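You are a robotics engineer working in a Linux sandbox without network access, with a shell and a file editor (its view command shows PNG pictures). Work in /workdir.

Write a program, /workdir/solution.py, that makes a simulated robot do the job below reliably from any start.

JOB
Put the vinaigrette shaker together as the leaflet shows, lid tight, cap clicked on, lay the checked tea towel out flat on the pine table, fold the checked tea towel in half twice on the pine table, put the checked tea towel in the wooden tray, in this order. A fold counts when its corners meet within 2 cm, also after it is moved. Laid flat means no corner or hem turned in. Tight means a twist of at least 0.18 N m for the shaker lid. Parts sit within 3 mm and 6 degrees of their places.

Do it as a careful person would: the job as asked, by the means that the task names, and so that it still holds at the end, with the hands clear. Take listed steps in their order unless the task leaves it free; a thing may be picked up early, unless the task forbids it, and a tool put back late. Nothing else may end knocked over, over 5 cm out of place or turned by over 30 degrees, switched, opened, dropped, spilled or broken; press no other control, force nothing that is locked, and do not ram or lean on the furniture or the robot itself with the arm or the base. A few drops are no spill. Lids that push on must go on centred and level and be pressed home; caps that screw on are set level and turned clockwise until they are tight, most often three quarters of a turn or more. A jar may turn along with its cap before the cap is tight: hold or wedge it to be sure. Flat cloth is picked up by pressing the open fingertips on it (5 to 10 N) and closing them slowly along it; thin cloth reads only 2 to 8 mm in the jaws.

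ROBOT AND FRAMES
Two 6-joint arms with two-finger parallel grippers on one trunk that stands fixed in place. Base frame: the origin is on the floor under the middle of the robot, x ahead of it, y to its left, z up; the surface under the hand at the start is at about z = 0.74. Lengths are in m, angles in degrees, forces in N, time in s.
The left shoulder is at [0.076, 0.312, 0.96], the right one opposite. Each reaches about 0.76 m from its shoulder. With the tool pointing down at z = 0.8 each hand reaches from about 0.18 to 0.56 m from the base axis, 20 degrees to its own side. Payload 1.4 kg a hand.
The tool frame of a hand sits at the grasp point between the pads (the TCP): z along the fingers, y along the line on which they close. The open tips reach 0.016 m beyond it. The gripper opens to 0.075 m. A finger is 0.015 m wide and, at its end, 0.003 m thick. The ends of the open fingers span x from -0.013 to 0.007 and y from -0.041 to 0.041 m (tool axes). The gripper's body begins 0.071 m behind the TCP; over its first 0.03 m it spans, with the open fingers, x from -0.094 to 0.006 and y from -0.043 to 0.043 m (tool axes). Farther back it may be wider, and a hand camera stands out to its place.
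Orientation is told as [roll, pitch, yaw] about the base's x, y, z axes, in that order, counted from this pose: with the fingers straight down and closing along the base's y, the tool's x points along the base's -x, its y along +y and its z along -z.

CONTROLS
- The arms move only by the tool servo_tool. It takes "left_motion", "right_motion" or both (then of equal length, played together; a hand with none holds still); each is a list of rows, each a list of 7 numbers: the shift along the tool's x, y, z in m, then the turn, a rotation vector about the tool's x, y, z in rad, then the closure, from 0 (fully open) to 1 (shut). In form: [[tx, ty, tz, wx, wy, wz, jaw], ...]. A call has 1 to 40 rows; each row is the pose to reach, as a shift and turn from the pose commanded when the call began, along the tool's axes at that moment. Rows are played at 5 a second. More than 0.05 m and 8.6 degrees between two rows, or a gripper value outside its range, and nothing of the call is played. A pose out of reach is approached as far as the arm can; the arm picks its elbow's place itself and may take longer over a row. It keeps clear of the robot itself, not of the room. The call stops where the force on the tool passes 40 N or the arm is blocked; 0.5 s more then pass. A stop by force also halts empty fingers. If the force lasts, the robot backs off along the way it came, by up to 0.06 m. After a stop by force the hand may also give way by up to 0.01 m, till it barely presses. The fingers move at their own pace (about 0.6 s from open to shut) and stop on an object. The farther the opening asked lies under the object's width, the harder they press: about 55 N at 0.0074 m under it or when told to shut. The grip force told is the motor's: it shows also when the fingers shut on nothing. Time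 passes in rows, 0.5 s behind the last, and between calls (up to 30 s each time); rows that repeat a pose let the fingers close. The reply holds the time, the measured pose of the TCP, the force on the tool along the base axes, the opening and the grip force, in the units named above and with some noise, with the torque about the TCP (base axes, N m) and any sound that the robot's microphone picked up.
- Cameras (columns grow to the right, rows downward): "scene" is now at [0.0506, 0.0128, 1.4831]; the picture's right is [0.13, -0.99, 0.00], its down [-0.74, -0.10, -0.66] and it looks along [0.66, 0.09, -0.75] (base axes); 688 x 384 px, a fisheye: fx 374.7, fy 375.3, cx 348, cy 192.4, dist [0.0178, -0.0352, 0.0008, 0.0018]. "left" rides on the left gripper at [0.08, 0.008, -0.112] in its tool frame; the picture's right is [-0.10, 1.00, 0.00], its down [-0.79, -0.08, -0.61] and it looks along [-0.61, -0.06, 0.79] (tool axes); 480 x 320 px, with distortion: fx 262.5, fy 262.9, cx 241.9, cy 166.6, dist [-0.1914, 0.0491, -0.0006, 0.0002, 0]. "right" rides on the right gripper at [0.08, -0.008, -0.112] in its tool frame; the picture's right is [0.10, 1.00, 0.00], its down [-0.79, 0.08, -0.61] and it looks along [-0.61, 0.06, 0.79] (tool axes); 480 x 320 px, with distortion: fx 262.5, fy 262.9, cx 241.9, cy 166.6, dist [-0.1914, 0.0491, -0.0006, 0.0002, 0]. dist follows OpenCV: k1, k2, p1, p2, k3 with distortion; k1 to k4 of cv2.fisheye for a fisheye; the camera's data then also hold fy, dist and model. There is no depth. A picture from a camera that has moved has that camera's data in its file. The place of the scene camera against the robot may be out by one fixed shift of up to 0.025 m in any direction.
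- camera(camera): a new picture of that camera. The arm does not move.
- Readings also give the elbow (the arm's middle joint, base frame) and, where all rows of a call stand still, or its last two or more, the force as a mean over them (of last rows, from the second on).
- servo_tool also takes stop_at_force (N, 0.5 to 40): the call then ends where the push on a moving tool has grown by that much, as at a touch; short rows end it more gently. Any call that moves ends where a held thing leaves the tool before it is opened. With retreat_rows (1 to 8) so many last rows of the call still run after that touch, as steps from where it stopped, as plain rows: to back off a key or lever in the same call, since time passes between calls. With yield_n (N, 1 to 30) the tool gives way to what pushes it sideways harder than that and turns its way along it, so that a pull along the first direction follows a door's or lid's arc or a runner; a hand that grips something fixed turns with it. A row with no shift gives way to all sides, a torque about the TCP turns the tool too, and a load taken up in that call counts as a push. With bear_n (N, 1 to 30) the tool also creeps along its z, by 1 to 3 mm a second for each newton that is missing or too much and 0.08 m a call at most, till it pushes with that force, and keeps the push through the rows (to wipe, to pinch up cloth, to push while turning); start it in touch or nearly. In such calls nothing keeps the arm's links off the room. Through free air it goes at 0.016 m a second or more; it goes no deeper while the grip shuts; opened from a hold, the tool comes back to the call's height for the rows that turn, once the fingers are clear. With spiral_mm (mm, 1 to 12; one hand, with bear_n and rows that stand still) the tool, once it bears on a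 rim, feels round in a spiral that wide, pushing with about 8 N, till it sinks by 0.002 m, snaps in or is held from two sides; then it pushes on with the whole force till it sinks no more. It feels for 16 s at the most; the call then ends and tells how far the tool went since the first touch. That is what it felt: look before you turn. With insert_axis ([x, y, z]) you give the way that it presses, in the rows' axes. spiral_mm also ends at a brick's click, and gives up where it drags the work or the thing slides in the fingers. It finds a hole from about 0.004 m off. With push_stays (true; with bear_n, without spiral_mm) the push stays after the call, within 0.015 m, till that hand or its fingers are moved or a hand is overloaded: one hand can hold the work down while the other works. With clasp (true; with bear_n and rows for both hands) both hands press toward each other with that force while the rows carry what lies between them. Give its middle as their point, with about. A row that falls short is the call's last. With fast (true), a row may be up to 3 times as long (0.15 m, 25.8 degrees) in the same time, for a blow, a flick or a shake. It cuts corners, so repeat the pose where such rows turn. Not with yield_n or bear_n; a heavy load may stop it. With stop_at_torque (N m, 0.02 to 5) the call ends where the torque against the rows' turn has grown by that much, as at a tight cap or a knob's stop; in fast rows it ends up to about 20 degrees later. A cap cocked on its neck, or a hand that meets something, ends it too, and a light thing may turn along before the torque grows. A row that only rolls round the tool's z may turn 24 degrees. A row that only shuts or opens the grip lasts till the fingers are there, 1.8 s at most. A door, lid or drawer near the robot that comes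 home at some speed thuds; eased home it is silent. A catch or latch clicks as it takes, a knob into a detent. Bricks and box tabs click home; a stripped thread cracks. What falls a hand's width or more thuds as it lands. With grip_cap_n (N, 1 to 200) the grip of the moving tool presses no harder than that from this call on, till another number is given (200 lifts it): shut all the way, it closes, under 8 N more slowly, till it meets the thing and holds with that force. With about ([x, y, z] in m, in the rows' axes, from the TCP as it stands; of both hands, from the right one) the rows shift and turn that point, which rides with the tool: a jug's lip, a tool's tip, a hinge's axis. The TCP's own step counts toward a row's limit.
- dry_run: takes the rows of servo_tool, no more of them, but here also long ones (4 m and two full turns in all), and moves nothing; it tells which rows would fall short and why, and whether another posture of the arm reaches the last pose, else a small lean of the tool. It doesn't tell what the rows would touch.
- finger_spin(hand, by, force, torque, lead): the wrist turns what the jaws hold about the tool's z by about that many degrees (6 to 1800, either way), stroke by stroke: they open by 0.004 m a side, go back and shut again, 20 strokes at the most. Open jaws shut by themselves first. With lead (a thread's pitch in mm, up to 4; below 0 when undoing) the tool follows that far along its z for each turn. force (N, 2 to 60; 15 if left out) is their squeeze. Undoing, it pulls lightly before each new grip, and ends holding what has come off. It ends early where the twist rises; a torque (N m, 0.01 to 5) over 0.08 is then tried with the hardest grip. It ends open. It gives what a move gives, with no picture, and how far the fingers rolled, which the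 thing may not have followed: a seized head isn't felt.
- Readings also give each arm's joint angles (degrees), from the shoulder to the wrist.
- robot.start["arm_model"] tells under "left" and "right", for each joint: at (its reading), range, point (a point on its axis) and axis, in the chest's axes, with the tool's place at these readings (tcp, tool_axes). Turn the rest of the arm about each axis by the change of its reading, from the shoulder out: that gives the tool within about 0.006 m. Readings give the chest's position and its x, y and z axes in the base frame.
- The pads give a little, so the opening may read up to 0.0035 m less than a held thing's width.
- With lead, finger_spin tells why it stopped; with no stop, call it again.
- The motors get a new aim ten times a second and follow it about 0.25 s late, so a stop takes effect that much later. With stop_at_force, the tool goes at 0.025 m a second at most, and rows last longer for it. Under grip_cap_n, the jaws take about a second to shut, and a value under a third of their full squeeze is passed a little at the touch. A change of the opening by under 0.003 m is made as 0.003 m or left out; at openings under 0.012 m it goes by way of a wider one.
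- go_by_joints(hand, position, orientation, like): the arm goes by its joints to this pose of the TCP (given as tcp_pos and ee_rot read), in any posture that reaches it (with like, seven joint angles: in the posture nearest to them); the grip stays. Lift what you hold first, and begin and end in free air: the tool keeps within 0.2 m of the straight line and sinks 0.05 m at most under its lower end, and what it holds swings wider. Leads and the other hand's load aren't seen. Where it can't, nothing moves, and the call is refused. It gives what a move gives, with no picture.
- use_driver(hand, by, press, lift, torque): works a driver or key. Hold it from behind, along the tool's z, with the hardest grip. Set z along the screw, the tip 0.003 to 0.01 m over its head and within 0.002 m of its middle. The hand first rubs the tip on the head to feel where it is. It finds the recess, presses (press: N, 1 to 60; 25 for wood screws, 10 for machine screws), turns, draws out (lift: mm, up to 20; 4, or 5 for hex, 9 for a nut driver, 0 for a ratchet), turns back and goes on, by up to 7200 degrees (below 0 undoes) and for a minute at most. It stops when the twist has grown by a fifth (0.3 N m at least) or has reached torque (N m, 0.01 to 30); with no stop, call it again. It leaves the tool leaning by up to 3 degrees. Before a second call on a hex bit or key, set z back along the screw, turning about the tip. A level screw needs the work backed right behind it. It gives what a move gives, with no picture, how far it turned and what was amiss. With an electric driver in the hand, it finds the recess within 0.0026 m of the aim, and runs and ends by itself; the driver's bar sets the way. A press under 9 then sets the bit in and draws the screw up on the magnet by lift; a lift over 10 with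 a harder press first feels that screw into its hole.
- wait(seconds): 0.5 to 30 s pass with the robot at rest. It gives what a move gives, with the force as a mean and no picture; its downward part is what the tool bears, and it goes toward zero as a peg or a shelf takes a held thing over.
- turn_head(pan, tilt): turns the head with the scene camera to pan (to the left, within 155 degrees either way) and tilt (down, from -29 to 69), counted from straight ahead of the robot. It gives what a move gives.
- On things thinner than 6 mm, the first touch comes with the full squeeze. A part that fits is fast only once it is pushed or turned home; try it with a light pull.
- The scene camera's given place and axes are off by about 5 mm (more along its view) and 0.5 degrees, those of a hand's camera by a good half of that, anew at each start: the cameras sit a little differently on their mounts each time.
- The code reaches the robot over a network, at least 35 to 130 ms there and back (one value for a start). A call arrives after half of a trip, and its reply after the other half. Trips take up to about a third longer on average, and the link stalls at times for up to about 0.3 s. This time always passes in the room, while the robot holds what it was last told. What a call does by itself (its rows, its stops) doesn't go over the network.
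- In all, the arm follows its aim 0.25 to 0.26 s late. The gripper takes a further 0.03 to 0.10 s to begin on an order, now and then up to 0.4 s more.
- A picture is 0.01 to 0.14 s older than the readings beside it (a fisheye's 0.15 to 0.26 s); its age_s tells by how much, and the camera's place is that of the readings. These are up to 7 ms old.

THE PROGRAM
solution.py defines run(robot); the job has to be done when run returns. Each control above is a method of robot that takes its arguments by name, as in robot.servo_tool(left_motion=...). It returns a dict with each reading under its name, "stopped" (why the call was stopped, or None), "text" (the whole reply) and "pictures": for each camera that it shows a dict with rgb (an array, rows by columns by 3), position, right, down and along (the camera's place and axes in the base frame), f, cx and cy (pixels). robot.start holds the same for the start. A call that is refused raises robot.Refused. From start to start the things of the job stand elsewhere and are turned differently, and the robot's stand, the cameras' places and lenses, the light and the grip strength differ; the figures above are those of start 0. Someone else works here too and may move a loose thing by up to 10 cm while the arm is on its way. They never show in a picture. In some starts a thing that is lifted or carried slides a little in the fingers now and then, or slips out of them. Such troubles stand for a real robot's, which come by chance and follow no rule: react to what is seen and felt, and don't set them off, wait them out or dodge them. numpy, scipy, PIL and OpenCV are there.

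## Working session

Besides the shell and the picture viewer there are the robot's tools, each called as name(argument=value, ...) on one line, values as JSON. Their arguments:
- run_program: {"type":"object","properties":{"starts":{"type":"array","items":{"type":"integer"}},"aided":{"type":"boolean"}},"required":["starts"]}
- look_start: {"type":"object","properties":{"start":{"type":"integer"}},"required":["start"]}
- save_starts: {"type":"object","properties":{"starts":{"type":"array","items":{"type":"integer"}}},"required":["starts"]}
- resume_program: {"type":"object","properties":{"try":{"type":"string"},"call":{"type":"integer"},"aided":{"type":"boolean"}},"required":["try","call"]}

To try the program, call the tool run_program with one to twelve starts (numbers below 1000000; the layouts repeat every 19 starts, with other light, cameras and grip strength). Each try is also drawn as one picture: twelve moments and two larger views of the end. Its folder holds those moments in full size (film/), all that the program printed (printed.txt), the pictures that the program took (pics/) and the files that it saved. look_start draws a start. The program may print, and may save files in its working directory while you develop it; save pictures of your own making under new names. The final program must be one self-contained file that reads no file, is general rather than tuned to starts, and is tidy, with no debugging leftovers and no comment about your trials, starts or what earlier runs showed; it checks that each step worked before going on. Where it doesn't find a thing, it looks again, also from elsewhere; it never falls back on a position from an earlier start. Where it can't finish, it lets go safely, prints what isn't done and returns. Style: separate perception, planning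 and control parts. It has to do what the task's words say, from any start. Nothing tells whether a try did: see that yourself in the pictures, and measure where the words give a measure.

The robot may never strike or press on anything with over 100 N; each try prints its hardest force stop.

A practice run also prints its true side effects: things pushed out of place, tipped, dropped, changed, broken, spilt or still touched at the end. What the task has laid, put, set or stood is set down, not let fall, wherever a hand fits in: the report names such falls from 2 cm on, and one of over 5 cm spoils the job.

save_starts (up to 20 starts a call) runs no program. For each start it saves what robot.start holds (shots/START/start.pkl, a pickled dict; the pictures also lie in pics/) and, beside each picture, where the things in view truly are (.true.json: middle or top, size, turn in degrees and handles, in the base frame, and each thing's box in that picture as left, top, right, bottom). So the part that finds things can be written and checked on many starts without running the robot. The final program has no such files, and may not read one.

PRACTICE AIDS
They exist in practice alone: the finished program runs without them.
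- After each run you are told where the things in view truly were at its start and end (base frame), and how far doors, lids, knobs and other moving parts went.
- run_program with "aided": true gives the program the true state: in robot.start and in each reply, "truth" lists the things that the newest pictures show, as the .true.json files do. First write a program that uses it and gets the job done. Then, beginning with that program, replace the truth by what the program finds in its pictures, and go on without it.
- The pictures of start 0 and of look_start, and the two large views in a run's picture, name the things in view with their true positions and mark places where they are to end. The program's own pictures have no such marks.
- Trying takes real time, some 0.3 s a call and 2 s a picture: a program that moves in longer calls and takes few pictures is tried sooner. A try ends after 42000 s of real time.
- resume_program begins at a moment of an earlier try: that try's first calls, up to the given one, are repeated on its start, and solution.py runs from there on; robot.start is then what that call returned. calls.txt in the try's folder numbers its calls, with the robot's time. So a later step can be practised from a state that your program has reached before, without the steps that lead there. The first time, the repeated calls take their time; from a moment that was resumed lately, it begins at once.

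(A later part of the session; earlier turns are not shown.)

```bash
cd /workdir/dev; cat src/62_folds.py
```

```text
class FirstFold(ClothHandler):
    """Halves the towel by lifting it along its middle, so that both halves hang, and laying it down again."""

    WAY, PULL = 84, 2.5

    def take_middle(self, sheet):
        """Pinches the middles of the long hems. Returns the length between the hands."""
        for arm, aside in zip(self.rig.arms, (-0.001, -0.004)):
            ridge = Ridge(vec(-arm.side * sheet.size[0] / 2, aside), 90 - 90 * arm.side)
            self.pinch(*self.press_ridges(sheet, {arm: ridge}, 0.06))
        return norm((fingertips(self.rig.left) - fingertips(self.rig.right))[:2])

    def lift(self, height):
        starts = {arm: station_of(arm) for arm in self.rig.arms}
        across = unit(at_height(starts[self.rig.left].point - starts[self.rig.right].point, 0))
        for level, pace in ((0.03, 0.008), (height, 0.02)):
            self.carry({arm: [replace(start, point=at_height(start.point, TABLE + level + self.grips[arm].sag))]
                        for arm, start in starts.items()}, pace, hold=0, push={arm: across * arm.side * self.PULL for arm in starts})

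    def lay(self, span, drop):
        """Lays both hanging halves out toward the board. The fingers end pointing back at them."""
        low, high = lane(self.layout)
        crease, along = vec(0.42, min(low + 0.39, high - 0.06, 0.06), TABLE), heading(self.WAY)
        stations = laying(drop - 0.008, 0.09, 0.015)
        outward = {arm: heading(self.WAY + 90 * arm.side) for arm in self.rig.arms}
        ways = {arm: [self.grips[arm].station(crease + way * span / 2 + along * ahead + UP * height, bearing(-way),
                                              -along * np.interp(height, (0.02, 0.1), (40, 0))) for ahead, height in stations]
                for arm, way in outward.items()}
        push = {arm: way * self.PULL for arm, way in outward.items()}
        self.carry({arm: way[:1] for arm, way in ways.items()}, 0.02, hold=5, push=push)
        self.carry({arm: way[1:] for arm, way in ways.items()}, 0.012, push=push)

    def leave_crease(self):
        """Lets go of the crease and wipes it over."""
        arms = self.rig.arms
        self.rig.relax(*arms)
        self.grips.clear()
        self.work_jaws({arm: arm.target for arm in arms}, 0.02, rows=4)
        self.carry({arm: [replace(station_of(arm), point=station_of(arm).point + heading(self.WAY) * 0.05)] for arm in arms}, 0.012)
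        self.release(*arms, gap=0.02)
        park(self.rig)

    def fold(self, sheet):
        """Folds the flat sheet and returns the halved one."""
        span, drop = self.take_middle(sheet), sheet.half(1) - 0.022
        self.lift(drop + 0.045)
        self.lay(span, drop)
        self.leave_crease()
        return self.checked(0, HALVED, "the corners of the first fold do not meet")


class SecondFold(ClothHandler):
    """Halves the towel again: hangs it by its near end, lays the far end down and brings the held end over it.

    A pinch from above would shift the two loose layers against each other, so the right hand takes them by their faces.
    """

    RUCK, BITE, FLAP = 0.115, 0.01, 0.02
    GATHERS, SCOOP_GAP = (0.018, 0.016, 0.022), 0.034
    PINCH_GAP, PINCHED, PINCH_INSET = 0.04, 0.044, 0.014
    TRAY_ROOM, PULL = 0.15, 2

    def __init__(self, rig, layout, parts):
        super().__init__(rig, layout, parts)
        self.spots = {}

    def raise_ruck(self, sheet, gather):
        """Gathers a ruck across the sheet, near its end and clear of the tray. Returns the place of its mouth."""
        (left, right), along = self.rig.arms, self.RUCK - sheet.size[0] / 2
        self.press_ridges(sheet, {right: Ridge(vec(along, -sheet.size[1] / 2), 90, 0.025, 13, 6),
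                                  left: Ridge(vec(along, sheet.size[1] / 2), -90, 0.016, 10)}, 0.074)
        corner = sheet.corner(-1, -1).tip
        shift = vec(np.clip(0.23 - corner[0], 0.006, 0.03), max(lane(self.layout)[0] + 0.13 - corner[1], 0), 0)
        self.work_jaws({arm: arm.target.shifted(shift) for arm in self.rig.arms}, 0.074 - gather, rows=4 + round(norm(shift) / 0.008))
        guess = at_height(fingertips(right) - heading(sheet.yaw + 90) * 0.025, TABLE)
        self.rig.straight({right: right.pose.raised(0.008)}, pace=0.006, hold=0)
        self.rig.straight({right: right.target.shifted(UP * 0.028 - heading(sheet.yaw + 90) * 0.02)}, pace=0.012, hold=3, gap=WIDEST)
        mouth = find_mouth(self.rig.look(right), guess, sheet.yaw)
        return guess if mouth is None else mouth

    def flap(self, yaw):
        """How far the corner that the right hand has reached under stands out from its fingertips: along the hems and across."""
        tips = fingertips(self.rig.right)
        cloth = self.glance(self.rig.right, tips)
        corner = cloth.tip_toward(heading(yaw + 205), tips, 0.1)
        if corner is None:
            raise Trouble("the towel is not where it was")
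        trace("flap", mm(cloth.raised(corner.tip, tips[2] - 0.004) - tips), near_truth(tips, 0.1))  #DBG
        return rotation(-UP * yaw)[:2] @ (tips - cloth.raised(corner.tip, tips[2] - 0.004))

    def reach_under(self, mouth, yaw):
        """Slides a fingertip over the table into the ruck, aslant so that it does not dig in. Returns how high the table read."""
        right, along, across = self.rig.right, heading(yaw), heading(yaw + 90)
        start = scooping(mouth - across * 0.012, yaw, self.SCOOP_GAP)
        self.rig.straight({right: start.shifted(UP * 0.03 - across * 0.01)}, hold=0)
        sag = self.press_on({right: start}, self.SCOOP_GAP, 4.5, 0.003)[right]
        astray = (right.pose.p - start.p) @ along
        trace("landed", mm(right.pose.p - start.p), right.force)  #DBG
        spy("mouth", right)  #DBG
        way = heading(yaw + 118 + np.clip(astray / 0.0003, -12, 18))
        for step, push in ((0, 0.8 * way - 2 * UP), (0.016, 1.5 * (way - UP))):
            self.rig.straight({right: right.pose.shifted(way * step / (way @ across))}, pace=0.005, least=2, push={right: push},
                              free=False, stop_at_force=15)
            trace("skim", mm(right.pose.p - start.p), right.force)  #DBG
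        spy("in", right)  #DBG
        return sag

    def run_to_corners(self, mouth, sag, yaw):
        """Runs the finger along under the hems to their corners, and shuts the hand."""
        right, along, across = self.rig.right, heading(yaw), heading(yaw + 90)
        places = [mouth + across * inside - along * back + UP * (sag + height)
                  for inside, back, height in ((0.018, 0.012, 0.003), (0.022, self.RUCK - 0.045, 0.005))]
        self.rig.straight({right: scooping(places[0], yaw, self.SCOOP_GAP)}, pace=0.005, hold=0, free=False)
        self.rig.straight({right: scooping(places[1], yaw, 0.018)}, pace=0.005, gap=0.018, hold=3)
        for _ in range(3):
            if (rest := self.flap(yaw)[0] - self.FLAP) < 0.005:
                break
            self.rig.straight({right: right.target.shifted((0.1 * across - along) * min(rest, 0.025))}, pace=0.005, hold=3)
        self.work_jaws({right: right.target.shifted(-right.target.R[:, 1] * 0.004)}, 0, rows=4)
        self.grips[right] = Grip(station_of(right), yaw, sag)

    def holds_both(self, yaw):
        """Lifts the corners a little, and tells whether no layer stays behind on the table."""
        right, pose = self.rig.right, self.rig.right.target
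        self.rig.straight({right: pose.shifted(rotation(UP * yaw) @ vec(0.015, 0.01, 0.04))}, pace=0.01, hold=3)
        behind = self.flap(yaw)[1]
        trace("both?", mm(behind), right.opening, mm(np.sort(C()[:, 2] - TABLE)), level=0)  #DBG
        self.rig.straight({right: pose}, pace=0.01)
        return behind < 0.028

    def slip_out(self, yaw):
        right = self.rig.right
        self.grips.pop(right, None)
        self.work_jaws({right: right.target.raised(0.003)}, 0.014, rows=3)
        self.rig.straight({right: right.target.shifted(heading(yaw - 90) * 0.04 + UP * 0.009)}, pace=0.006, hold=0)

    def pinch_crease(self, corner, yaw):
        """Takes the near end of the first crease with the left hand."""
        left = self.rig.left
        inside = heading(yaw) * (self.PINCHED - self.PINCH_GAP / 2) - heading(yaw + 90) * self.PINCH_INSET
        pose = plan_ridge(left, corner + inside, yaw - 90, self.room, self.PINCH_GAP, 10, 22)
        if pose is None:
            raise Trouble("the towel's edge is out of reach")
        self.rig.straight({left: overhead(left, pose, pose.p[2] + 0.065)}, hold=3, gap=WIDEST)
        seen = self.glance(left, corner).corner_toward(heading(yaw + 135), corner, 0.06)
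        if seen is None:
            raise Trouble("the towel is not where it was")
        sags = self.press_on({left: pose.shifted(seen.tip - corner)}, self.PINCH_GAP, 9)
        self.level([left], self.PINCH_GAP)
        self.pinch({left: yaw}, sags)

    def sweep(self, corner, yaw, way, pace, hold=3):
        """Takes the held edge along a way of (distance from a corner, height, slope at which the cloth leaves it)."""
        (left, right), along, across = self.rig.arms, heading(yaw), heading(yaw + 90)
        ways = {left: [], right: []}
        for (ahead, height, slope), arm in itertools.product(way, ways):
            inward = rotation(across * slope) @ along
            point = corner + along * ahead + UP * height + inward * self.spots[arm][0] + across * self.spots[arm][1]
            station = self.grips[arm].station(point, yaw)
            ways[arm].append(station.toward(Station(station.point, yaw - 90, heading(yaw + 85) * 70), slope / 90 * (arm is right)))
        self.carry(ways, pace, hold=hold, push={arm: across * arm.side * self.PULL for arm in ways})

    def lay_lower_half(self):
        """Hangs the towel and lays its far end out. Returns the corner of its loose hems and the bearing of these."""
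        low, high = lane(self.layout)
        place = vec(0.31, min(low + self.TRAY_ROOM + 0.03, high - 0.27), TABLE)
        for _ in range(3):
            self.sweep(place, 0, [(-0.04, 0.385, 90)], 0.025, hold=5)
            spy("hanging"); trace("hangs", *uv(0))  #DBG
            self.sweep(place, 0, [(-0.035, 0.347, 90), (0.01, 0.323, 90), (0.12, 0.275, 90), (0.245, 0.18, 90), (0.2, 0.176, 90)], 0.016)
            cloth = self.survey()
            ends = [cloth.corner_toward(heading(way)) for way in (135, -135)]
            trace("lower", [(e.sound, round(e.angle), mm(e.tip - place), near_truth(e.tip)) for e in ends if e])  #DBG
            if all(end and end.sound for end in ends) and abs(norm(ends[0].tip - ends[1].tip) - USUAL_TOWEL[1] / 2) < 0.02:
                return ends[1].tip, bearing(ends[0].tip - ends[1].tip) - 90
        raise Untidy("the towel's far end does not lie down flat")

    def lay_upper_half(self, corner, yaw):
        """Lays the held end on the other, and again with the crease elsewhere till their corners meet."""
        right, rise = self.rig.right, 0.011
        for leeway in (0.005, 0.005, 0.007, 0.009, 0.013):
            self.sweep(corner, yaw, folding_over(rise), 0.012)
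            edge = fingertips(right) - heading(yaw) * self.spots[right][0] - heading(yaw + 90) * self.BITE
            lower = self.glance(right, edge).tip_toward(heading(yaw - 120), edge, 0.07)
            if lower is None:
                raise Trouble("the towel is not where it was")
            corner, jut, aside = lower.tip, (edge - lower.tip) @ heading(yaw), (edge - lower.tip) @ heading(yaw + 90)
            trace("over", mm(rise), mm((jut, aside)), "true", fold_truth(yaw))  #DBG
            if abs(jut) < leeway and abs(aside) < leeway + 0.001:
                return
            rise += jut / 1.6
            self.sweep(corner, yaw, [(0.06, 0.08, 32), (0.13, 0.135, 72)], 0.016, hold=0)
        raise Untidy("the corners of the second fold do not come to meet")

    def leave_end(self, yaw):
        """The left hand opens toward the edge, so that its ridge unfolds, and the right one slips out sideways."""
        left, right = self.rig.arms
        self.rig.relax(left, right)
        self.grips.clear()
        self.slip_out(yaw)
        self.work_jaws({left: left.target.shifted(-heading(yaw) * self.PINCH_GAP / 2)}, self.PINCH_GAP, rows=6)
        self.release(left, right, gap=self.PINCH_GAP)
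        park(self.rig)

    def take_corners(self, sheet):
        """Takes the two near corners with the right hand. Returns the bearing of their hems."""
        left, right = self.rig.arms
        for gather in self.GATHERS:
            mouth = self.raise_ruck(sheet, gather)
            self.run_to_corners(mouth, self.reach_under(mouth, sheet.yaw), sheet.yaw)
            self.rig.relax(left)
            self.rig.straight({left: left.target.raised(0.04)}, pace=0.012, hold=0)
            if right.opening > self.EMPTY:
                self.spots = {right: (self.flap(sheet.yaw)[0], self.BITE), left: (self.PINCHED, 2 * sheet.half(1) - self.PINCH_INSET)}
                if self.holds_both(sheet.yaw):
                    return sheet.yaw
            trace("TROUBLE not both", right.opening, level=0)  #DBG
            self.slip_out(sheet.yaw)
            self.free_hands()
            sheet = self.checked(0, HALVED, "the first fold has come apart")
        raise Untidy("the towel's corners are not to be taken together")

    def fold(self, sheet):
        """Folds the halved sheet and returns the quartered one, with its axis running from the corners to the new crease."""
        left, yaw = self.rig.left, self.take_corners(sheet)
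        self.pinch_crease(at_height(fingertips(left), TABLE) + rotation(UP * yaw) @ vec(0.015 - self.RUCK, 0.016, 0), yaw)
        mark(f"held{ncall()}", self); keep("spots", list(self.spots.values()), yaw)  #DBG
        corner = at_height(fingertips(left), TABLE) - rotation(UP * yaw) @ vec(self.PINCH_GAP / 2, self.spots[left][1], 0)
        self.sweep(corner, yaw, [(0, 0.06, 25), (0.04, 0.16, 90), (0.04, 0.27, 90)], 0.02, hold=0)
        corner, yaw = self.lay_lower_half()
        self.lay_upper_half(corner, yaw)
        self.leave_end(yaw)
        return self.checked(yaw, QUARTERED, "the corners of the second fold do not meet")
```

```bash
cd /workdir/dev; cat src/60_towel.py
```

```text
def fingertips(arm):
    return arm.pose.to_base(TIPS)


class ClothHandler:
    """Pinches, carries and lets go of cloth."""

    EMPTY = 0.0003

    def __init__(self, rig, layout, parts):
        self.rig, self.layout = rig, layout
        self.room = Room(layout, parts, heap=False)
        self.grips, self.yaw = {}, 0.0

    def survey(self):
        return Cloth(self.rig.look(), self.layout)

    def measure(self, yaw):
        """The towel as a Sheet whose axis has about this bearing."""
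        sheet = Sheet(self.survey(), yaw)
        self.yaw = sheet.yaw
        return sheet

    def checked(self, yaw, size, complaint):
        """The same, if its outline has this size and so shows that the layers lie on one another."""
        sheet = self.measure(yaw)
        fault = max(abs(sheet.size - size).max() / 0.013, sheet.raggedness() / 0.02)
        trace("checked", round(self.rig.time), terse(mm(sheet.size), mm(sheet.sides()), mm(sheet.raggedness()), round(sheet.yaw)), fold_truth(sheet.yaw, size is HALVED), level=0)  #DBG
        if fault > (1 if self.rig.has_time(400) else 3):
            raise Untidy(complaint)
        if fault > 1:
            print(f"It may be that {complaint}.")
        return sheet

    def persist(self, work, sheet, size):
        """Does a work on a sheet of this size, and begins it again after a trouble that has left the sheet as it was."""
        self.yaw = sheet.yaw
        for last in (False, False, True):
            mark(f"{type(self).__name__}{ncall()}", self)  #DBG
            try:
                return work(sheet)
            except SETBACKS as trouble:
                report(trouble)
                self.free_hands()
                if last or isinstance(trouble, Untidy):
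                    raise Untidy(str(trouble)) from trouble
            sheet = self.checked(self.yaw, size, "the towel has been disturbed")

    def glance(self, arm, point):
        return Cloth(self.rig.look(arm), self.layout, patch(point))

    def hover(self, poses):
        """Brings the open hands over {arm: Pose}, to where their cameras have a good view."""
        self.rig.follow({arm: [overhead(arm, pose.shifted(vec(0, 0.06 * arm.side, 0))), hovering(arm, pose)]
                         for arm, pose in poses.items()}, hold=3, gap=WIDEST, grip_cap_n=200)

    def press(self, poses, force):
        """Sets the fingertips down at {arm: Pose}. Returns how far over these they came to rest."""
        pushes, low = dict.fromkeys(poses, 0.0), {arm: pose.raised(0.004) for arm, pose in poses.items()}
        self.rig.straight(low, pace=0.006, free=False)
        for _ in range(7):
            light = [arm for arm in poses if arm.force[2] < force - 2]
            if not light:
                break
            for arm in light:
                pushes[arm] += min(force - arm.force[2], 4 if arm.force[2] < 3 else 7)
            self.rig.follow({arm: [low[arm]] for arm in light}, least=2, push={arm: -UP * pushes[arm] for arm in light}, free=False)
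        trace("pressed", [(mm(a.pose.p - p.p), round(a.force[2], 1)) for a, p in poses.items()])  #DBG
        return {arm: arm.pose.p[2] - pose.p[2] for arm, pose in poses.items()}

    def press_on(self, poses, gap, force, within=0.0025):
        """The same for open hands that hover, and are first brought to within so much of their places."""
        high = {arm: pose.raised(0.02) for arm, pose in poses.items()}
        self.rig.straight(high, pace=0.015, gap=gap)
        self.rig.settle(high, within=within, tries=4)
        return self.press(poses, force)

    def level(self, arms, gap):
        """Tips the pressing hands till both fingers of each bear."""
        bounds, last = {arm: [-math.inf, math.inf] for arm in arms}, dict.fromkeys(arms, 0)
        log = {arm: [] for arm in arms}  #DBG
        for _ in range(9):
            goals = {}
            for arm in arms:
                axes, roll = arm.pose.R, math.degrees(arm.pose.R[2, 1])
                lever = (arm.torque - np.cross(axes @ TIPS, arm.force)) @ unit(np.cross(axes[:, 1], UP)) / max(arm.force[2], 3)
                log[arm].append(mm(lever))  #DBG
                if abs(lever) > 0.22 * gap:
                    way, bounds[arm][int(lever < 0)] = np.sign(lever), roll
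                    step = np.clip((bounds[arm][int(lever > 0)] - roll) * way / 2, 0.2, 0.8 * min(2 * abs(lever) / gap, 1) ** 2 + 0.1)
                    goals[arm], last[arm] = rolled(arm.target, way * (step + 0.3 * (way != last[arm]))), way
            if not goals:
                break
            self.rig.nudge(goals)
        trace("level", list(log.values()))  #DBG

    def work_jaws(self, goals, gap, rows):
        """Opens or shuts the fingers on cloth while the hands go to {arm: Pose}.

        Cloth that gives in the jaws ends a call as if it had been dropped, so the call is taken up again.
        """
        push, before = {arm: arm.load for arm in goals}, {arm: (arm.goal, arm.course, arm.load) for arm in goals}
        for _ in range(4):
            with contextlib.suppress(Dropped):
                return self.rig.follow({arm: [pose] for arm, pose in goals.items()}, gap=gap, push=push, least=rows, hold=3, free=False)
            for arm in goals:
                arm.gap, (arm.goal, arm.course, arm.load), rows = arm.opening, before[arm], 2
            with contextlib.suppress(Dropped):
                self.rig.play({arm: [Step(arm.goal, arm.gap, arm.load)] for arm in goals}, free=False)

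    def pinch(self, inwards, sags, advance=0.0):
        """Shuts the pressing fingers along the cloth and lifts them clear.

        {arm: bearing} leads into the cloth; the hands may advance that way as they shut.
        """
        self.work_jaws({arm: arm.target.shifted(heading(inward) * advance) for arm, inward in inwards.items()}, 0, rows=3)
        self.rig.straight({arm: arm.pose.raised(0.006) for arm in inwards}, pace=0.01)
        self.grips.update({arm: Grip(station_of(arm), inward, sags[arm]) for arm, inward in inwards.items()})
        trace("pinched", [(a.name, a.opening, round(yaw_of(a.pose)), round(angle_between(a.pose.R[:, 2], -UP)), towel_held(a)) for a in inwards])  #DBG
        self.check_grips()

    def approach(self, poses):
        """Hovers over {arm: Pose}. A hand that holds the towel leans out of the way."""
        if None in poses.values():
            raise Trouble("the towel's edge is out of reach")
        for holder, (arm, pose) in itertools.product(self.grips, poses.items()):
            self.rig.straight({holder: giving_way(self.rig.arms, holder, arm, [pose, hovering(arm, pose)])}, pace=0.012)
        self.hover(poses)

    def press_ridges(self, sheet, ridges, gap):
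        """Sets the open fingers down for {arm: Ridge}, after a close look at each place. Returns what `pinch` takes."""
        inwards = {arm: sheet.yaw + ridge.inward for arm, ridge in ridges.items()}
        points = {arm: sheet.at(*ridge.spot) + heading(inwards[arm]) * ridge.inset for arm, ridge in ridges.items()}
        poses = {arm: plan_ridge(arm, points[arm], inwards[arm], self.room, gap, ridge.pitch, ridge.leeway)
                 for arm, ridge in ridges.items()}
        self.approach(poses)
        for arm, ridge in ridges.items():
            cloth, inward = self.glance(arm, points[arm]), heading(inwards[arm])
            seen = sheet.seen_again(ridge.spot, cloth)
            beyond = None if seen is None else cloth.edge_offset(seen, heading(inwards[arm] + 90), -inward, (-0.02, 0.02), 0.03)
            trace("ridge", arm.name, None if seen is None else mm(seen - sheet.at(*ridge.spot)), beyond and mm(beyond))  #DBG
            if seen is None:
                raise Trouble("the towel is not where it was")
            point = seen + inward * (ridge.inset - (beyond or 0))
            poses[arm] = poses[arm].shifted(point - points[arm])
            if awkwardness(arm, poses[arm], self.room, gap, sink=PRESS_DEPTH) == math.inf:
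                poses[arm] = plan_ridge(arm, point, inwards[arm], self.room, gap, ridge.pitch, ridge.leeway)
                self.approach({arm: poses[arm]})
        sags = self.press_on(poses, gap, 10, 0.0015)
        self.level(poses, gap)
        return inwards, sags

    def smooth_out(self, goals, gap):
        """Opens the pressing fingers while the hands go to {arm: Pose}, which flattens the ridges that they had pinched up."""
        self.work_jaws(goals, gap, rows=8)
        self.rig.relax(*goals)
        self.release(*goals, gap=gap)

    def pat(self, corners, puller=None):
        """Turns {arm: Corner} down. The fingers stay off the cloth on their way, as they would drag it along.

        A `puller` then draws its corner outward while the other hand keeps pressing.
        """
        strokes = {arm: stroke for arm, corner in corners.items() if (stroke := plan_stroke(self.rig.arms, arm, corner, self.room, 0.008))}
        if not strokes:
            return
        self.rig.follow({arm: [overhead(arm, stroke[0], 0.86), stroke[0].raised(0.025)] for arm, stroke in strokes.items()}, gap=0.008)
        sags = self.press({arm: stroke[0] for arm, stroke in strokes.items()}, 5)
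        self.rig.follow({arm: [pose.raised(max(sags[arm], -0.002)) for pose in stroke[1:-1]] for arm, stroke in strokes.items()}, pace=0.008)
        self.press({arm: stroke[-1] for arm, stroke in strokes.items()}, 7)
        if puller and len(strokes) > 1:
            routes = {arm: [arm.target.shifted(-0.02 * corners[arm].inward * (arm is puller))] for arm in strokes}
            if puller.margin(routes[puller][0]) > 1:
                self.rig.follow(routes, pace=0.004, push={arm: arm.load for arm in strokes}, free=False)
                trace("pulled", [(mm(a.pose.p - a.target.p), a.force) for a in strokes])  #DBG
                self.rig.relax(*strokes)
        self.rig.straight({arm: arm.target.raised(0.02) for arm in strokes}, pace=0.012, hold=0)
        self.rig.straight({arm: overhead(arm, stroke[0], 0.86) for arm, stroke in strokes.items()}, hold=0)
        trace("patted", [arm.name for arm in strokes])  #DBG

    def check_grips(self):
        for arm in self.grips:
            if arm.opening < self.EMPTY:
                raise Dropped(f"the {arm.name} hand has no hold on the towel")

    def carry(self, ways, pace=0.025, **options):
        """Takes the fingertips together along {arm: [Station]}, and goes on if the cloth only gave in the jaws."""
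        routes = plan_carry(self.rig.arms, ways)
        trace("carry", round(min(arm_gap(self.rig.arms, dict(zip(routes, ps))) for ps in zip(*routes.values())), 3), [(max(round(angle_between(p.R[:, 2], -UP)) for p in r), round(angle_between(r[-1].R[:, 2], -UP)), round(yaw_of(r[-1])), round(1000 * norm(r[-1].to_base(TIPS) - ways[a][-1].point))) for a, r in routes.items()])  #DBG
        for _ in range(3):
            with contextlib.suppress(Dropped):
                self.rig.follow(routes, pace=pace, **options)
                break
            self.check_grips()
            reached = np.argmin(sum(norm(np.array([pose.p for pose in route]) - arm.pose.p) for arm, route in routes.items()))
            routes = {arm: route[reached:] for arm, route in routes.items()}
        self.check_grips()

    def release(self, *arms, gap=0.045):
        """Opens the fingers and takes them up over everything."""
        for arm in arms:
            self.grips.pop(arm, None)
        self.work_jaws({arm: arm.target for arm in arms}, gap, rows=5)
        self.rig.straight({arm: overhead(arm, arm.target, arm.target.p[2] + 0.05) for arm in arms}, pace=0.012, hold=0)
        self.rig.straight({arm: overhead(arm, arm.target.shifted(vec(0, 0.04 * arm.side, 0))) for arm in arms}, hold=0)

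    def put_down(self, *arms):
        """Lowers what the hands hold onto whatever lies under them and lets go."""
        heights = ndimage.maximum_filter(self.layout.heights * ~self.layout.leaflet, 19)
        stations = {arm: station_of(arm) for arm in arms}
        for station in stations.values():
            station.point[2] = TABLE + 0.018 + self.layout.at(station.point[None], heights)[0]
        self.rig.follow(plan_carry(self.rig.arms, {arm: [station] for arm, station in stations.items()}), pace=0.02)
        self.release(*arms)

    def free_hands(self):
        """Sets the towel down in the middle of the bare pine, if it is held aloft, and parks the hands."""
        self.grips = {arm: grip for arm, grip in self.grips.items() if arm.opening >= self.EMPTY}
        with contextlib.suppress(Trouble):
            if idle := [arm for arm in self.rig.arms if arm not in self.grips]:
                self.release(*idle)
                park(self.rig, *idle)
            if any(fingertips(arm)[2] > TABLE + 0.025 for arm in self.grips):
                self.carry(plan_setting_down(self.layout, {arm: station_of(arm) for arm in self.grips}))
                self.put_down(*self.grips)
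        with contextlib.suppress(Trouble):
            if self.grips:
                self.release(*self.grips)
        self.grips.clear()
        withdraw(self.rig)


class Spreader(ClothHandler):
    """Opens the towel out and lays it flat, with a long hem toward the robot.

    `side` tells in which direction the hands go as they lay cloth down, or which long hem is meant.
    """

    AWAY, BACK = 1, -1
    INSET, PULL, TRAILING = 0.02, 3, 45
    HELD_INSET, GATHERED = 0.032, 0.046

    def __init__(self, rig, layout, parts):
        super().__init__(rig, layout, parts)
        self.place = plan_spread(layout)
        self.depths = 0.17, self.place.centre[0] + room_beyond(layout, self.place)

    @staticmethod
    def gap_for(corner, misses=0):
        return (0.042 if corner.sound else 0.052) + 0.01 * misses

    def corner_pose(self, arm, corner, facing, misses=0):
        """The pose astride a corner, as near to its tip as the hand can get; or None."""
        poses = (plan_pinch(self.rig.arms, arm, corner.tip + corner.inward * (self.INSET + 0.008 * misses + deeper),
                            astride(corner, facing), self.room, self.gap_for(corner, misses)) for deeper in (0, 0.012, 0.025))
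        return next(filter(None, poses), None)

    def take_corners(self, corners, facing, misses=0):
        """Pinches {arm: Corner}, after a close look at each. A hand that misses tries again, farther in."""
        poses = {arm: self.corner_pose(arm, corner, facing, misses) for arm, corner in corners.items()}
        if None in poses.values():
            raise Trouble("a corner of the towel is out of reach")
        self.hover(poses)
        for arm, corner in corners.items():
            cloth = self.glance(arm, corner.tip)
            seen = cloth.corner_near(corner, 0.025) or cloth.corner_toward(-corner.inward, corner.tip, 0.07)
            trace("corner", arm.name, round(corner.angle), corner.sound, seen and (round(seen.angle), mm(seen.tip - corner.tip), near_truth(seen.tip)))  #DBG
            if seen is None:
                raise Trouble("the towel is not where it was")
            corners = {**corners, arm: replace(corner, tip=seen.tip, inward=seen.inward if seen.angle < 110 else corner.inward)}
            poses[arm] = self.corner_pose(arm, corners[arm], facing, misses) or poses[arm]
        gap = max(self.gap_for(corner, misses) for corner in corners.values())
        sags = self.press_on(poses, gap, 10 + misses)
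        self.level([arm for arm in corners if corners[arm].sound or misses], gap)
        try:
            self.pinch({arm: bearing(corner.inward) for arm, corner in corners.items()}, sags)
        except Dropped:
            if misses == 2:
                raise
            missed = {arm: corner for arm, corner in corners.items() if arm.opening < self.EMPTY}
            self.release(*missed)
            self.take_corners(missed, facing, misses + 1)

    def span(self):
        return norm(fingertips(self.rig.left) - fingertips(self.rig.right))

    def station(self, arm, along, height, span, trailing):
        """A hand's station over the towel's place. Its corner points at the other's, and `trailing` degrees away from the robot."""
        station = self.grips[arm].station(self.place.at(along, arm.side * span / 2, TABLE + height), self.place.yaw - arm.side * (90 - trailing))
        return Station(vec(np.clip(station.point[0], *self.depths), station.point[1:]), np.clip(station.yaw, -95, 95), UPRIGHT)

    def pull(self, force):
        return {arm: heading(self.place.yaw + 90 * arm.side) * force for arm in self.rig.arms}

    def abreast(self, stations, span, trailing, pull=0, **options):
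        """Takes both hands, `span` apart, through (along, height) stations."""
        self.carry({arm: [self.station(arm, *station, span, trailing) for station in stations] for arm in self.rig.arms},
                   push=self.pull(pull), **options)

    def stretch(self, station, trailing):
        """Lifts the towel and moves the hands apart till it holds them back. Returns its length between them."""
        span = self.span() - 0.015
        self.carry({arm: [replace(station_of(arm), point=at_height(fingertips(arm), max(fingertips(arm)[2], TABLE + 0.12)))]
                    for arm in self.rig.arms}, hold=0)
        for wanted in np.arange(span, 0.68, 0.02):
            self.abreast([station], wanted, trailing, free=wanted == span)
            tension = -np.mean([arm.force @ way for arm, way in self.pull(1).items()])
            if tension > self.PULL and wanted > span:
                trace("stretched", span, wanted, self.span(), tension, towel_truth(self.rig.look() and None))  #DBG
                return self.span() - 0.001 * (tension - self.PULL)
        raise Dropped("the towel does not come taut between the hands")

    def trail(self):
        """Hangs the towel from the right hand and trails it over the table. Returns its lowest corner."""
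        right, y, lower = self.rig.right, min(self.place.centre[1] + 0.17, 0.07), 0
        start = station_of(right)
        self.carry({right: [replace(start, point=at_height(start.point, 0.9) + vec(0.2 * (0.4 - start.point[0]), 0, 0))]}, hold=0)
        for last in (False, False, True):
            self.carry({right: [Station(vec(0.42, y - 0.06, 1.12), 20, UPRIGHT), Station(vec(0.4, y, 1.37 - lower), 30, UPRIGHT)]}, hold=6)
            self.carry({right: [Station(vec(0.4, y - aside, z - lower), yaw, UPRIGHT)
                                for aside, z, yaw in ((0.1, 1.31, 0), (0.3, 1.17, -40), (0.52, 1.0, -70))]})
            tip = self.survey().corner_toward(heading(90))
            trace("trailed", tip and (tip.tip, round(tip.angle), near_truth(tip.tip)))  #DBG
            if tip is None:
                raise Dropped("the towel does not trail on the table")
            if (last or tip.angle < 115) and self.corner_pose(self.rig.left, tip, False):
                return tip
            lower = np.clip(lower + 0.9 * (y - 0.2 - tip.tip[1]), 0, 0.14)
        raise Trouble("the towel's lowest corner is out of reach")

    def show(self, side):
        """Lays out the towel, which hangs doubled between the hands, so that the corner of one half shows."""
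        way = [(side * along - 0.008, height) for along, height in ((-0.165, 0.35), (-0.02, 0.225), (0.06, 0.16), (0.133, 0.08))]
        self.abreast(way, self.stretch(way[0], 0) - 0.004, 0, 1)
        cloth = self.survey()
        trace("shown", side, [(round(c.angle), c.sound, mm(norm(c.tip - fingertips(self.rig.right))), near_truth(c.tip, 0.03)) for c in cloth.corners if c.tip[0] * side < 0.4 * side])  #DBG
        return cloth

    def open_out(self, cloth):
        """From any heap: hangs the towel by a corner and takes the lowest one too, so that a third one shows.

        If the two are opposite corners, one hand changes over to the third and the towel is laid out.
        """
        (left, right), upper = self.rig.arms, 0
        first = next((corner for corner in first_corners(cloth) if self.corner_pose(right, corner, False)), None)
        if first is None:
            raise Trouble("the towel is out of reach")
        self.take_corners({right: first}, False if first.sound else None)
        self.take_corners({left: self.trail()}, False)
        for side in (self.AWAY, self.BACK):
            cloth, held = self.show(side), {arm: fingertips(arm) for arm in self.rig.arms}
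            if self.span() < 0.5:
                break
            upper = upper_half(cloth, *held.values()) if side == self.AWAY else -upper
            if third := third_corner(cloth, held, upper):
                self.put_down(third[0])
                self.take_corners(dict([third]), side == self.BACK)
                return self.lay_out(-side, 0.024)
        self.put_down(left, right)

    def hem(self, cloth, side, blunt=False):
        """The corners, by hand, at the ends of a long hem; None unless both are sound, or may be `blunt`."""
        ways = {arm: heading(self.place.yaw + arm.side * (90 - 45 * side)) for arm in self.rig.arms}
        corners = {arm: cloth.corner_toward(way) for arm, way in ways.items()}
        if not all(corner and (corner.sound or blunt) for corner in corners.values()) or len(cloth.top.points) < (75 if blunt else 35):
            return None
        corners = {arm: corner if corner.sound else replace(corner, inward=-ways[arm]) for arm, corner in corners.items()}
        length = norm(np.subtract(*(cloth.top.spot(corner.tip) for corner in corners.values())))
        across = corners[self.rig.left].tip - corners[self.rig.right].tip
        trace("hem", side, blunt, mm(length), mm(norm(across)), round(bearing(across)), [(round(c.angle), near_truth(c.tip)) for c in corners.values()])  #DBG
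        return corners if (10.5 if blunt else 11.8) * CHECK < length < 13.2 * CHECK and abs(bearing(across) - 90) < 30 else None

    def lay_out(self, side, doubt=0.018):
        """Hangs the towel from the held corners and lays it out.

        The hands part as they open, so that no finger pushes slack into a hem. Beside the board they stay in the air.
        """
        arms, trailing, drop = self.rig.arms, -self.TRAILING * side, self.place.size[0] - self.HELD_INSET
        first = -side * self.place.size[0] / 2 - 0.012 * (side == self.BACK)
        run_in = max(side * (self.place.centre[0] + first - self.depths[side == self.BACK]), 0)
        *way, end = [(first + side * (drop + ahead), height) for ahead, height in laying(drop, run_in, doubt)]
        span = self.stretch((way[0][0] + 0.06 * side, way[0][1]), trailing)
        self.abreast(way[:1], span, trailing, self.PULL, hold=5)
        spy("hang")  #DBG
        ends = {arm: self.station(arm, *end, span, trailing) for arm in arms}
        parting = {arm: heading(self.place.yaw + arm.side * (90 + trailing))
                   * np.clip(self.layout.tray.distance(ends[arm].point) - 0.035, 0, self.GATHERED / 2) for arm in arms}
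        pressing = [arm for arm in arms if self.layout.board.distance(ends[arm].point) > 0.05]
        for arm in arms:
            ends[arm].point[2] += 0 if arm in pressing else BOARD_HEIGHT + 0.002
            ends[arm] = plan_landing(arms, arm, ends[arm], parting[arm], self.room)
        self.carry({arm: [replace(self.station(arm, *station, span, trailing), lean=ends[arm].lean) for station in way[1:]] + [ends[arm]]
                    for arm in arms}, 0.016, push=self.pull(self.PULL))
        spy("landed")  #DBG
        if pressing:
            self.press({arm: arm.target.raised(-end[1]) for arm in pressing}, 7)
        self.smooth_out({arm: arm.target.shifted(parting[arm]) for arm in arms}, self.GATHERED)

    def lay_again(self, cloth, side):
        """Takes a long hem, by choice the one on this side, and lays the towel out anew. Returns which, or 0 if none shows."""
        for blunt, each in itertools.product((False, True), (side, -side)):
            if corners := self.hem(cloth, each, blunt):
                self.take_corners(corners, each == self.AWAY)
                trace("pass", each, "blunt" if blunt else "astride", self.TRAILING)  #DBG
                self.lay_out(each)
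                return each
        return 0

    def smooth(self, sheet):
        """Turns the corners down and draws each diagonal taut."""
        for far, near in itertools.permutations(self.rig.arms):
            self.pat({near: sheet.corner(self.BACK, near.side), far: sheet.corner(self.AWAY, far.side)}, far)

    def draw_into_place(self, sheet):
        """Presses on the sheet near the hem that is to lead, clear of the board, and slides it."""
        side, poses, shifts = np.sign(self.place.centre[0] - sheet.at(0, 0)[0]), {}, {}
        for arm in self.rig.arms:
            spots = [(side * (sheet.size[0] / 2 - 0.03), arm.side * aside) for aside in (0.21, 0.18, 0.15, 0.12)]
            spot = next((spot for spot in spots if self.layout.board.distance(np.array([sheet.at(*spot), self.place.at(*spot)])).min() > 0.025), spots[-1])
            point = sheet.at(*spot)
            poses[arm], shifts[arm] = plan_pinch(self.rig.arms, arm, point, any_yaw(arm, point), self.room, 0.008), self.place.at(*spot) - point
        if None in poses.values():
            raise Trouble("the towel's edge is out of reach")
        aside = np.clip(np.mean([shift[1] for shift in shifts.values()]), -0.02, 0)
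        self.rig.follow({arm: [overhead(arm, pose, 0.86), pose.raised(0.025)] for arm, pose in poses.items()}, gap=0.008)
        self.press(poses, 6)
        self.rig.straight({arm: leant_into_reach(arm, goal, 2, goal.to_base(TIPS)) or arm.target for arm, shift in shifts.items()
                           for goal in [arm.target.shifted(vec(side * max(side * shift[0], 0), aside, 0))]},
                          pace=0.006, push={arm: arm.load for arm in poses}, free=False)
        self.rig.relax(*poses)
        self.release(*poses, gap=0.008)

    def full_sheet(self, cloth):
        """The towel as a Sheet if it lies open at its full size with a long hem toward the robot, or else None."""
        if len(cloth.top.points) < 60:
            return None
        sheet = Sheet(cloth, self.place.yaw)
        trace("flat?", len(sheet.weave.points), mm(sheet.size), mm(sheet.sides()), mm(sheet.raggedness()), [int(c.sound) for c in cloth.corners], round(sheet.yaw), mm(sheet.at(-sheet.size[0] / 2, 0)[0]), *sides())  #DBG
        full = (sheet.size > (0.345, 0.485)).all() and sheet.size[0] < 0.39 and (sheet.sides() > (0.335, 0.475)).all()
        return sheet if full and abs(sheet.yaw) < 16 and sheet.raggedness() < 0.04 else None

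    def in_place(self, sheet):
        return -0.013 < sheet.at(0, 0)[0] - self.place.centre[0] < 0.022 and abs(sheet.yaw) < 10

    def spread(self, anew):
        """Lays the towel out till it lies flat, and returns it as a Sheet. If `anew`, it is laid even if it lies flat already."""
        side, passes, touches = self.BACK, 0, [None] * 3 * anew
        while True:
            cloth = self.survey()
            trace("laid", 0, towel_truth()); mark(f"laid{ncall()}", self); self.TRAILING = pick(45, 90)  #DBG
            sheet = self.full_sheet(cloth)
            if sheet and self.in_place(sheet) and touches[-1:] == [self.smooth] and sheet.raggedness() < 0.014:
                return sheet
            if not self.rig.has_time(-100 if sheet else 0):
                raise GaveUp("the towel does not come to lie flat")
            touch = sheet and (self.smooth if self.in_place(sheet) else self.draw_into_place)
            try:
                if touch and touches[-1:] != [touch] and len(touches) < 3:
                    touches.append(touch)
                    touch(sheet)
                else:
                    touches = []
                    if passes < 6 and (side := self.lay_again(cloth, -side)):
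                        passes += 1
                    else:
                        side, passes = self.BACK, 0
                        self.open_out(cloth)
                park(self.rig)
            except SETBACKS as trouble:
                report(trouble)
                side, passes = -side, passes + 1
                self.free_hands()
```

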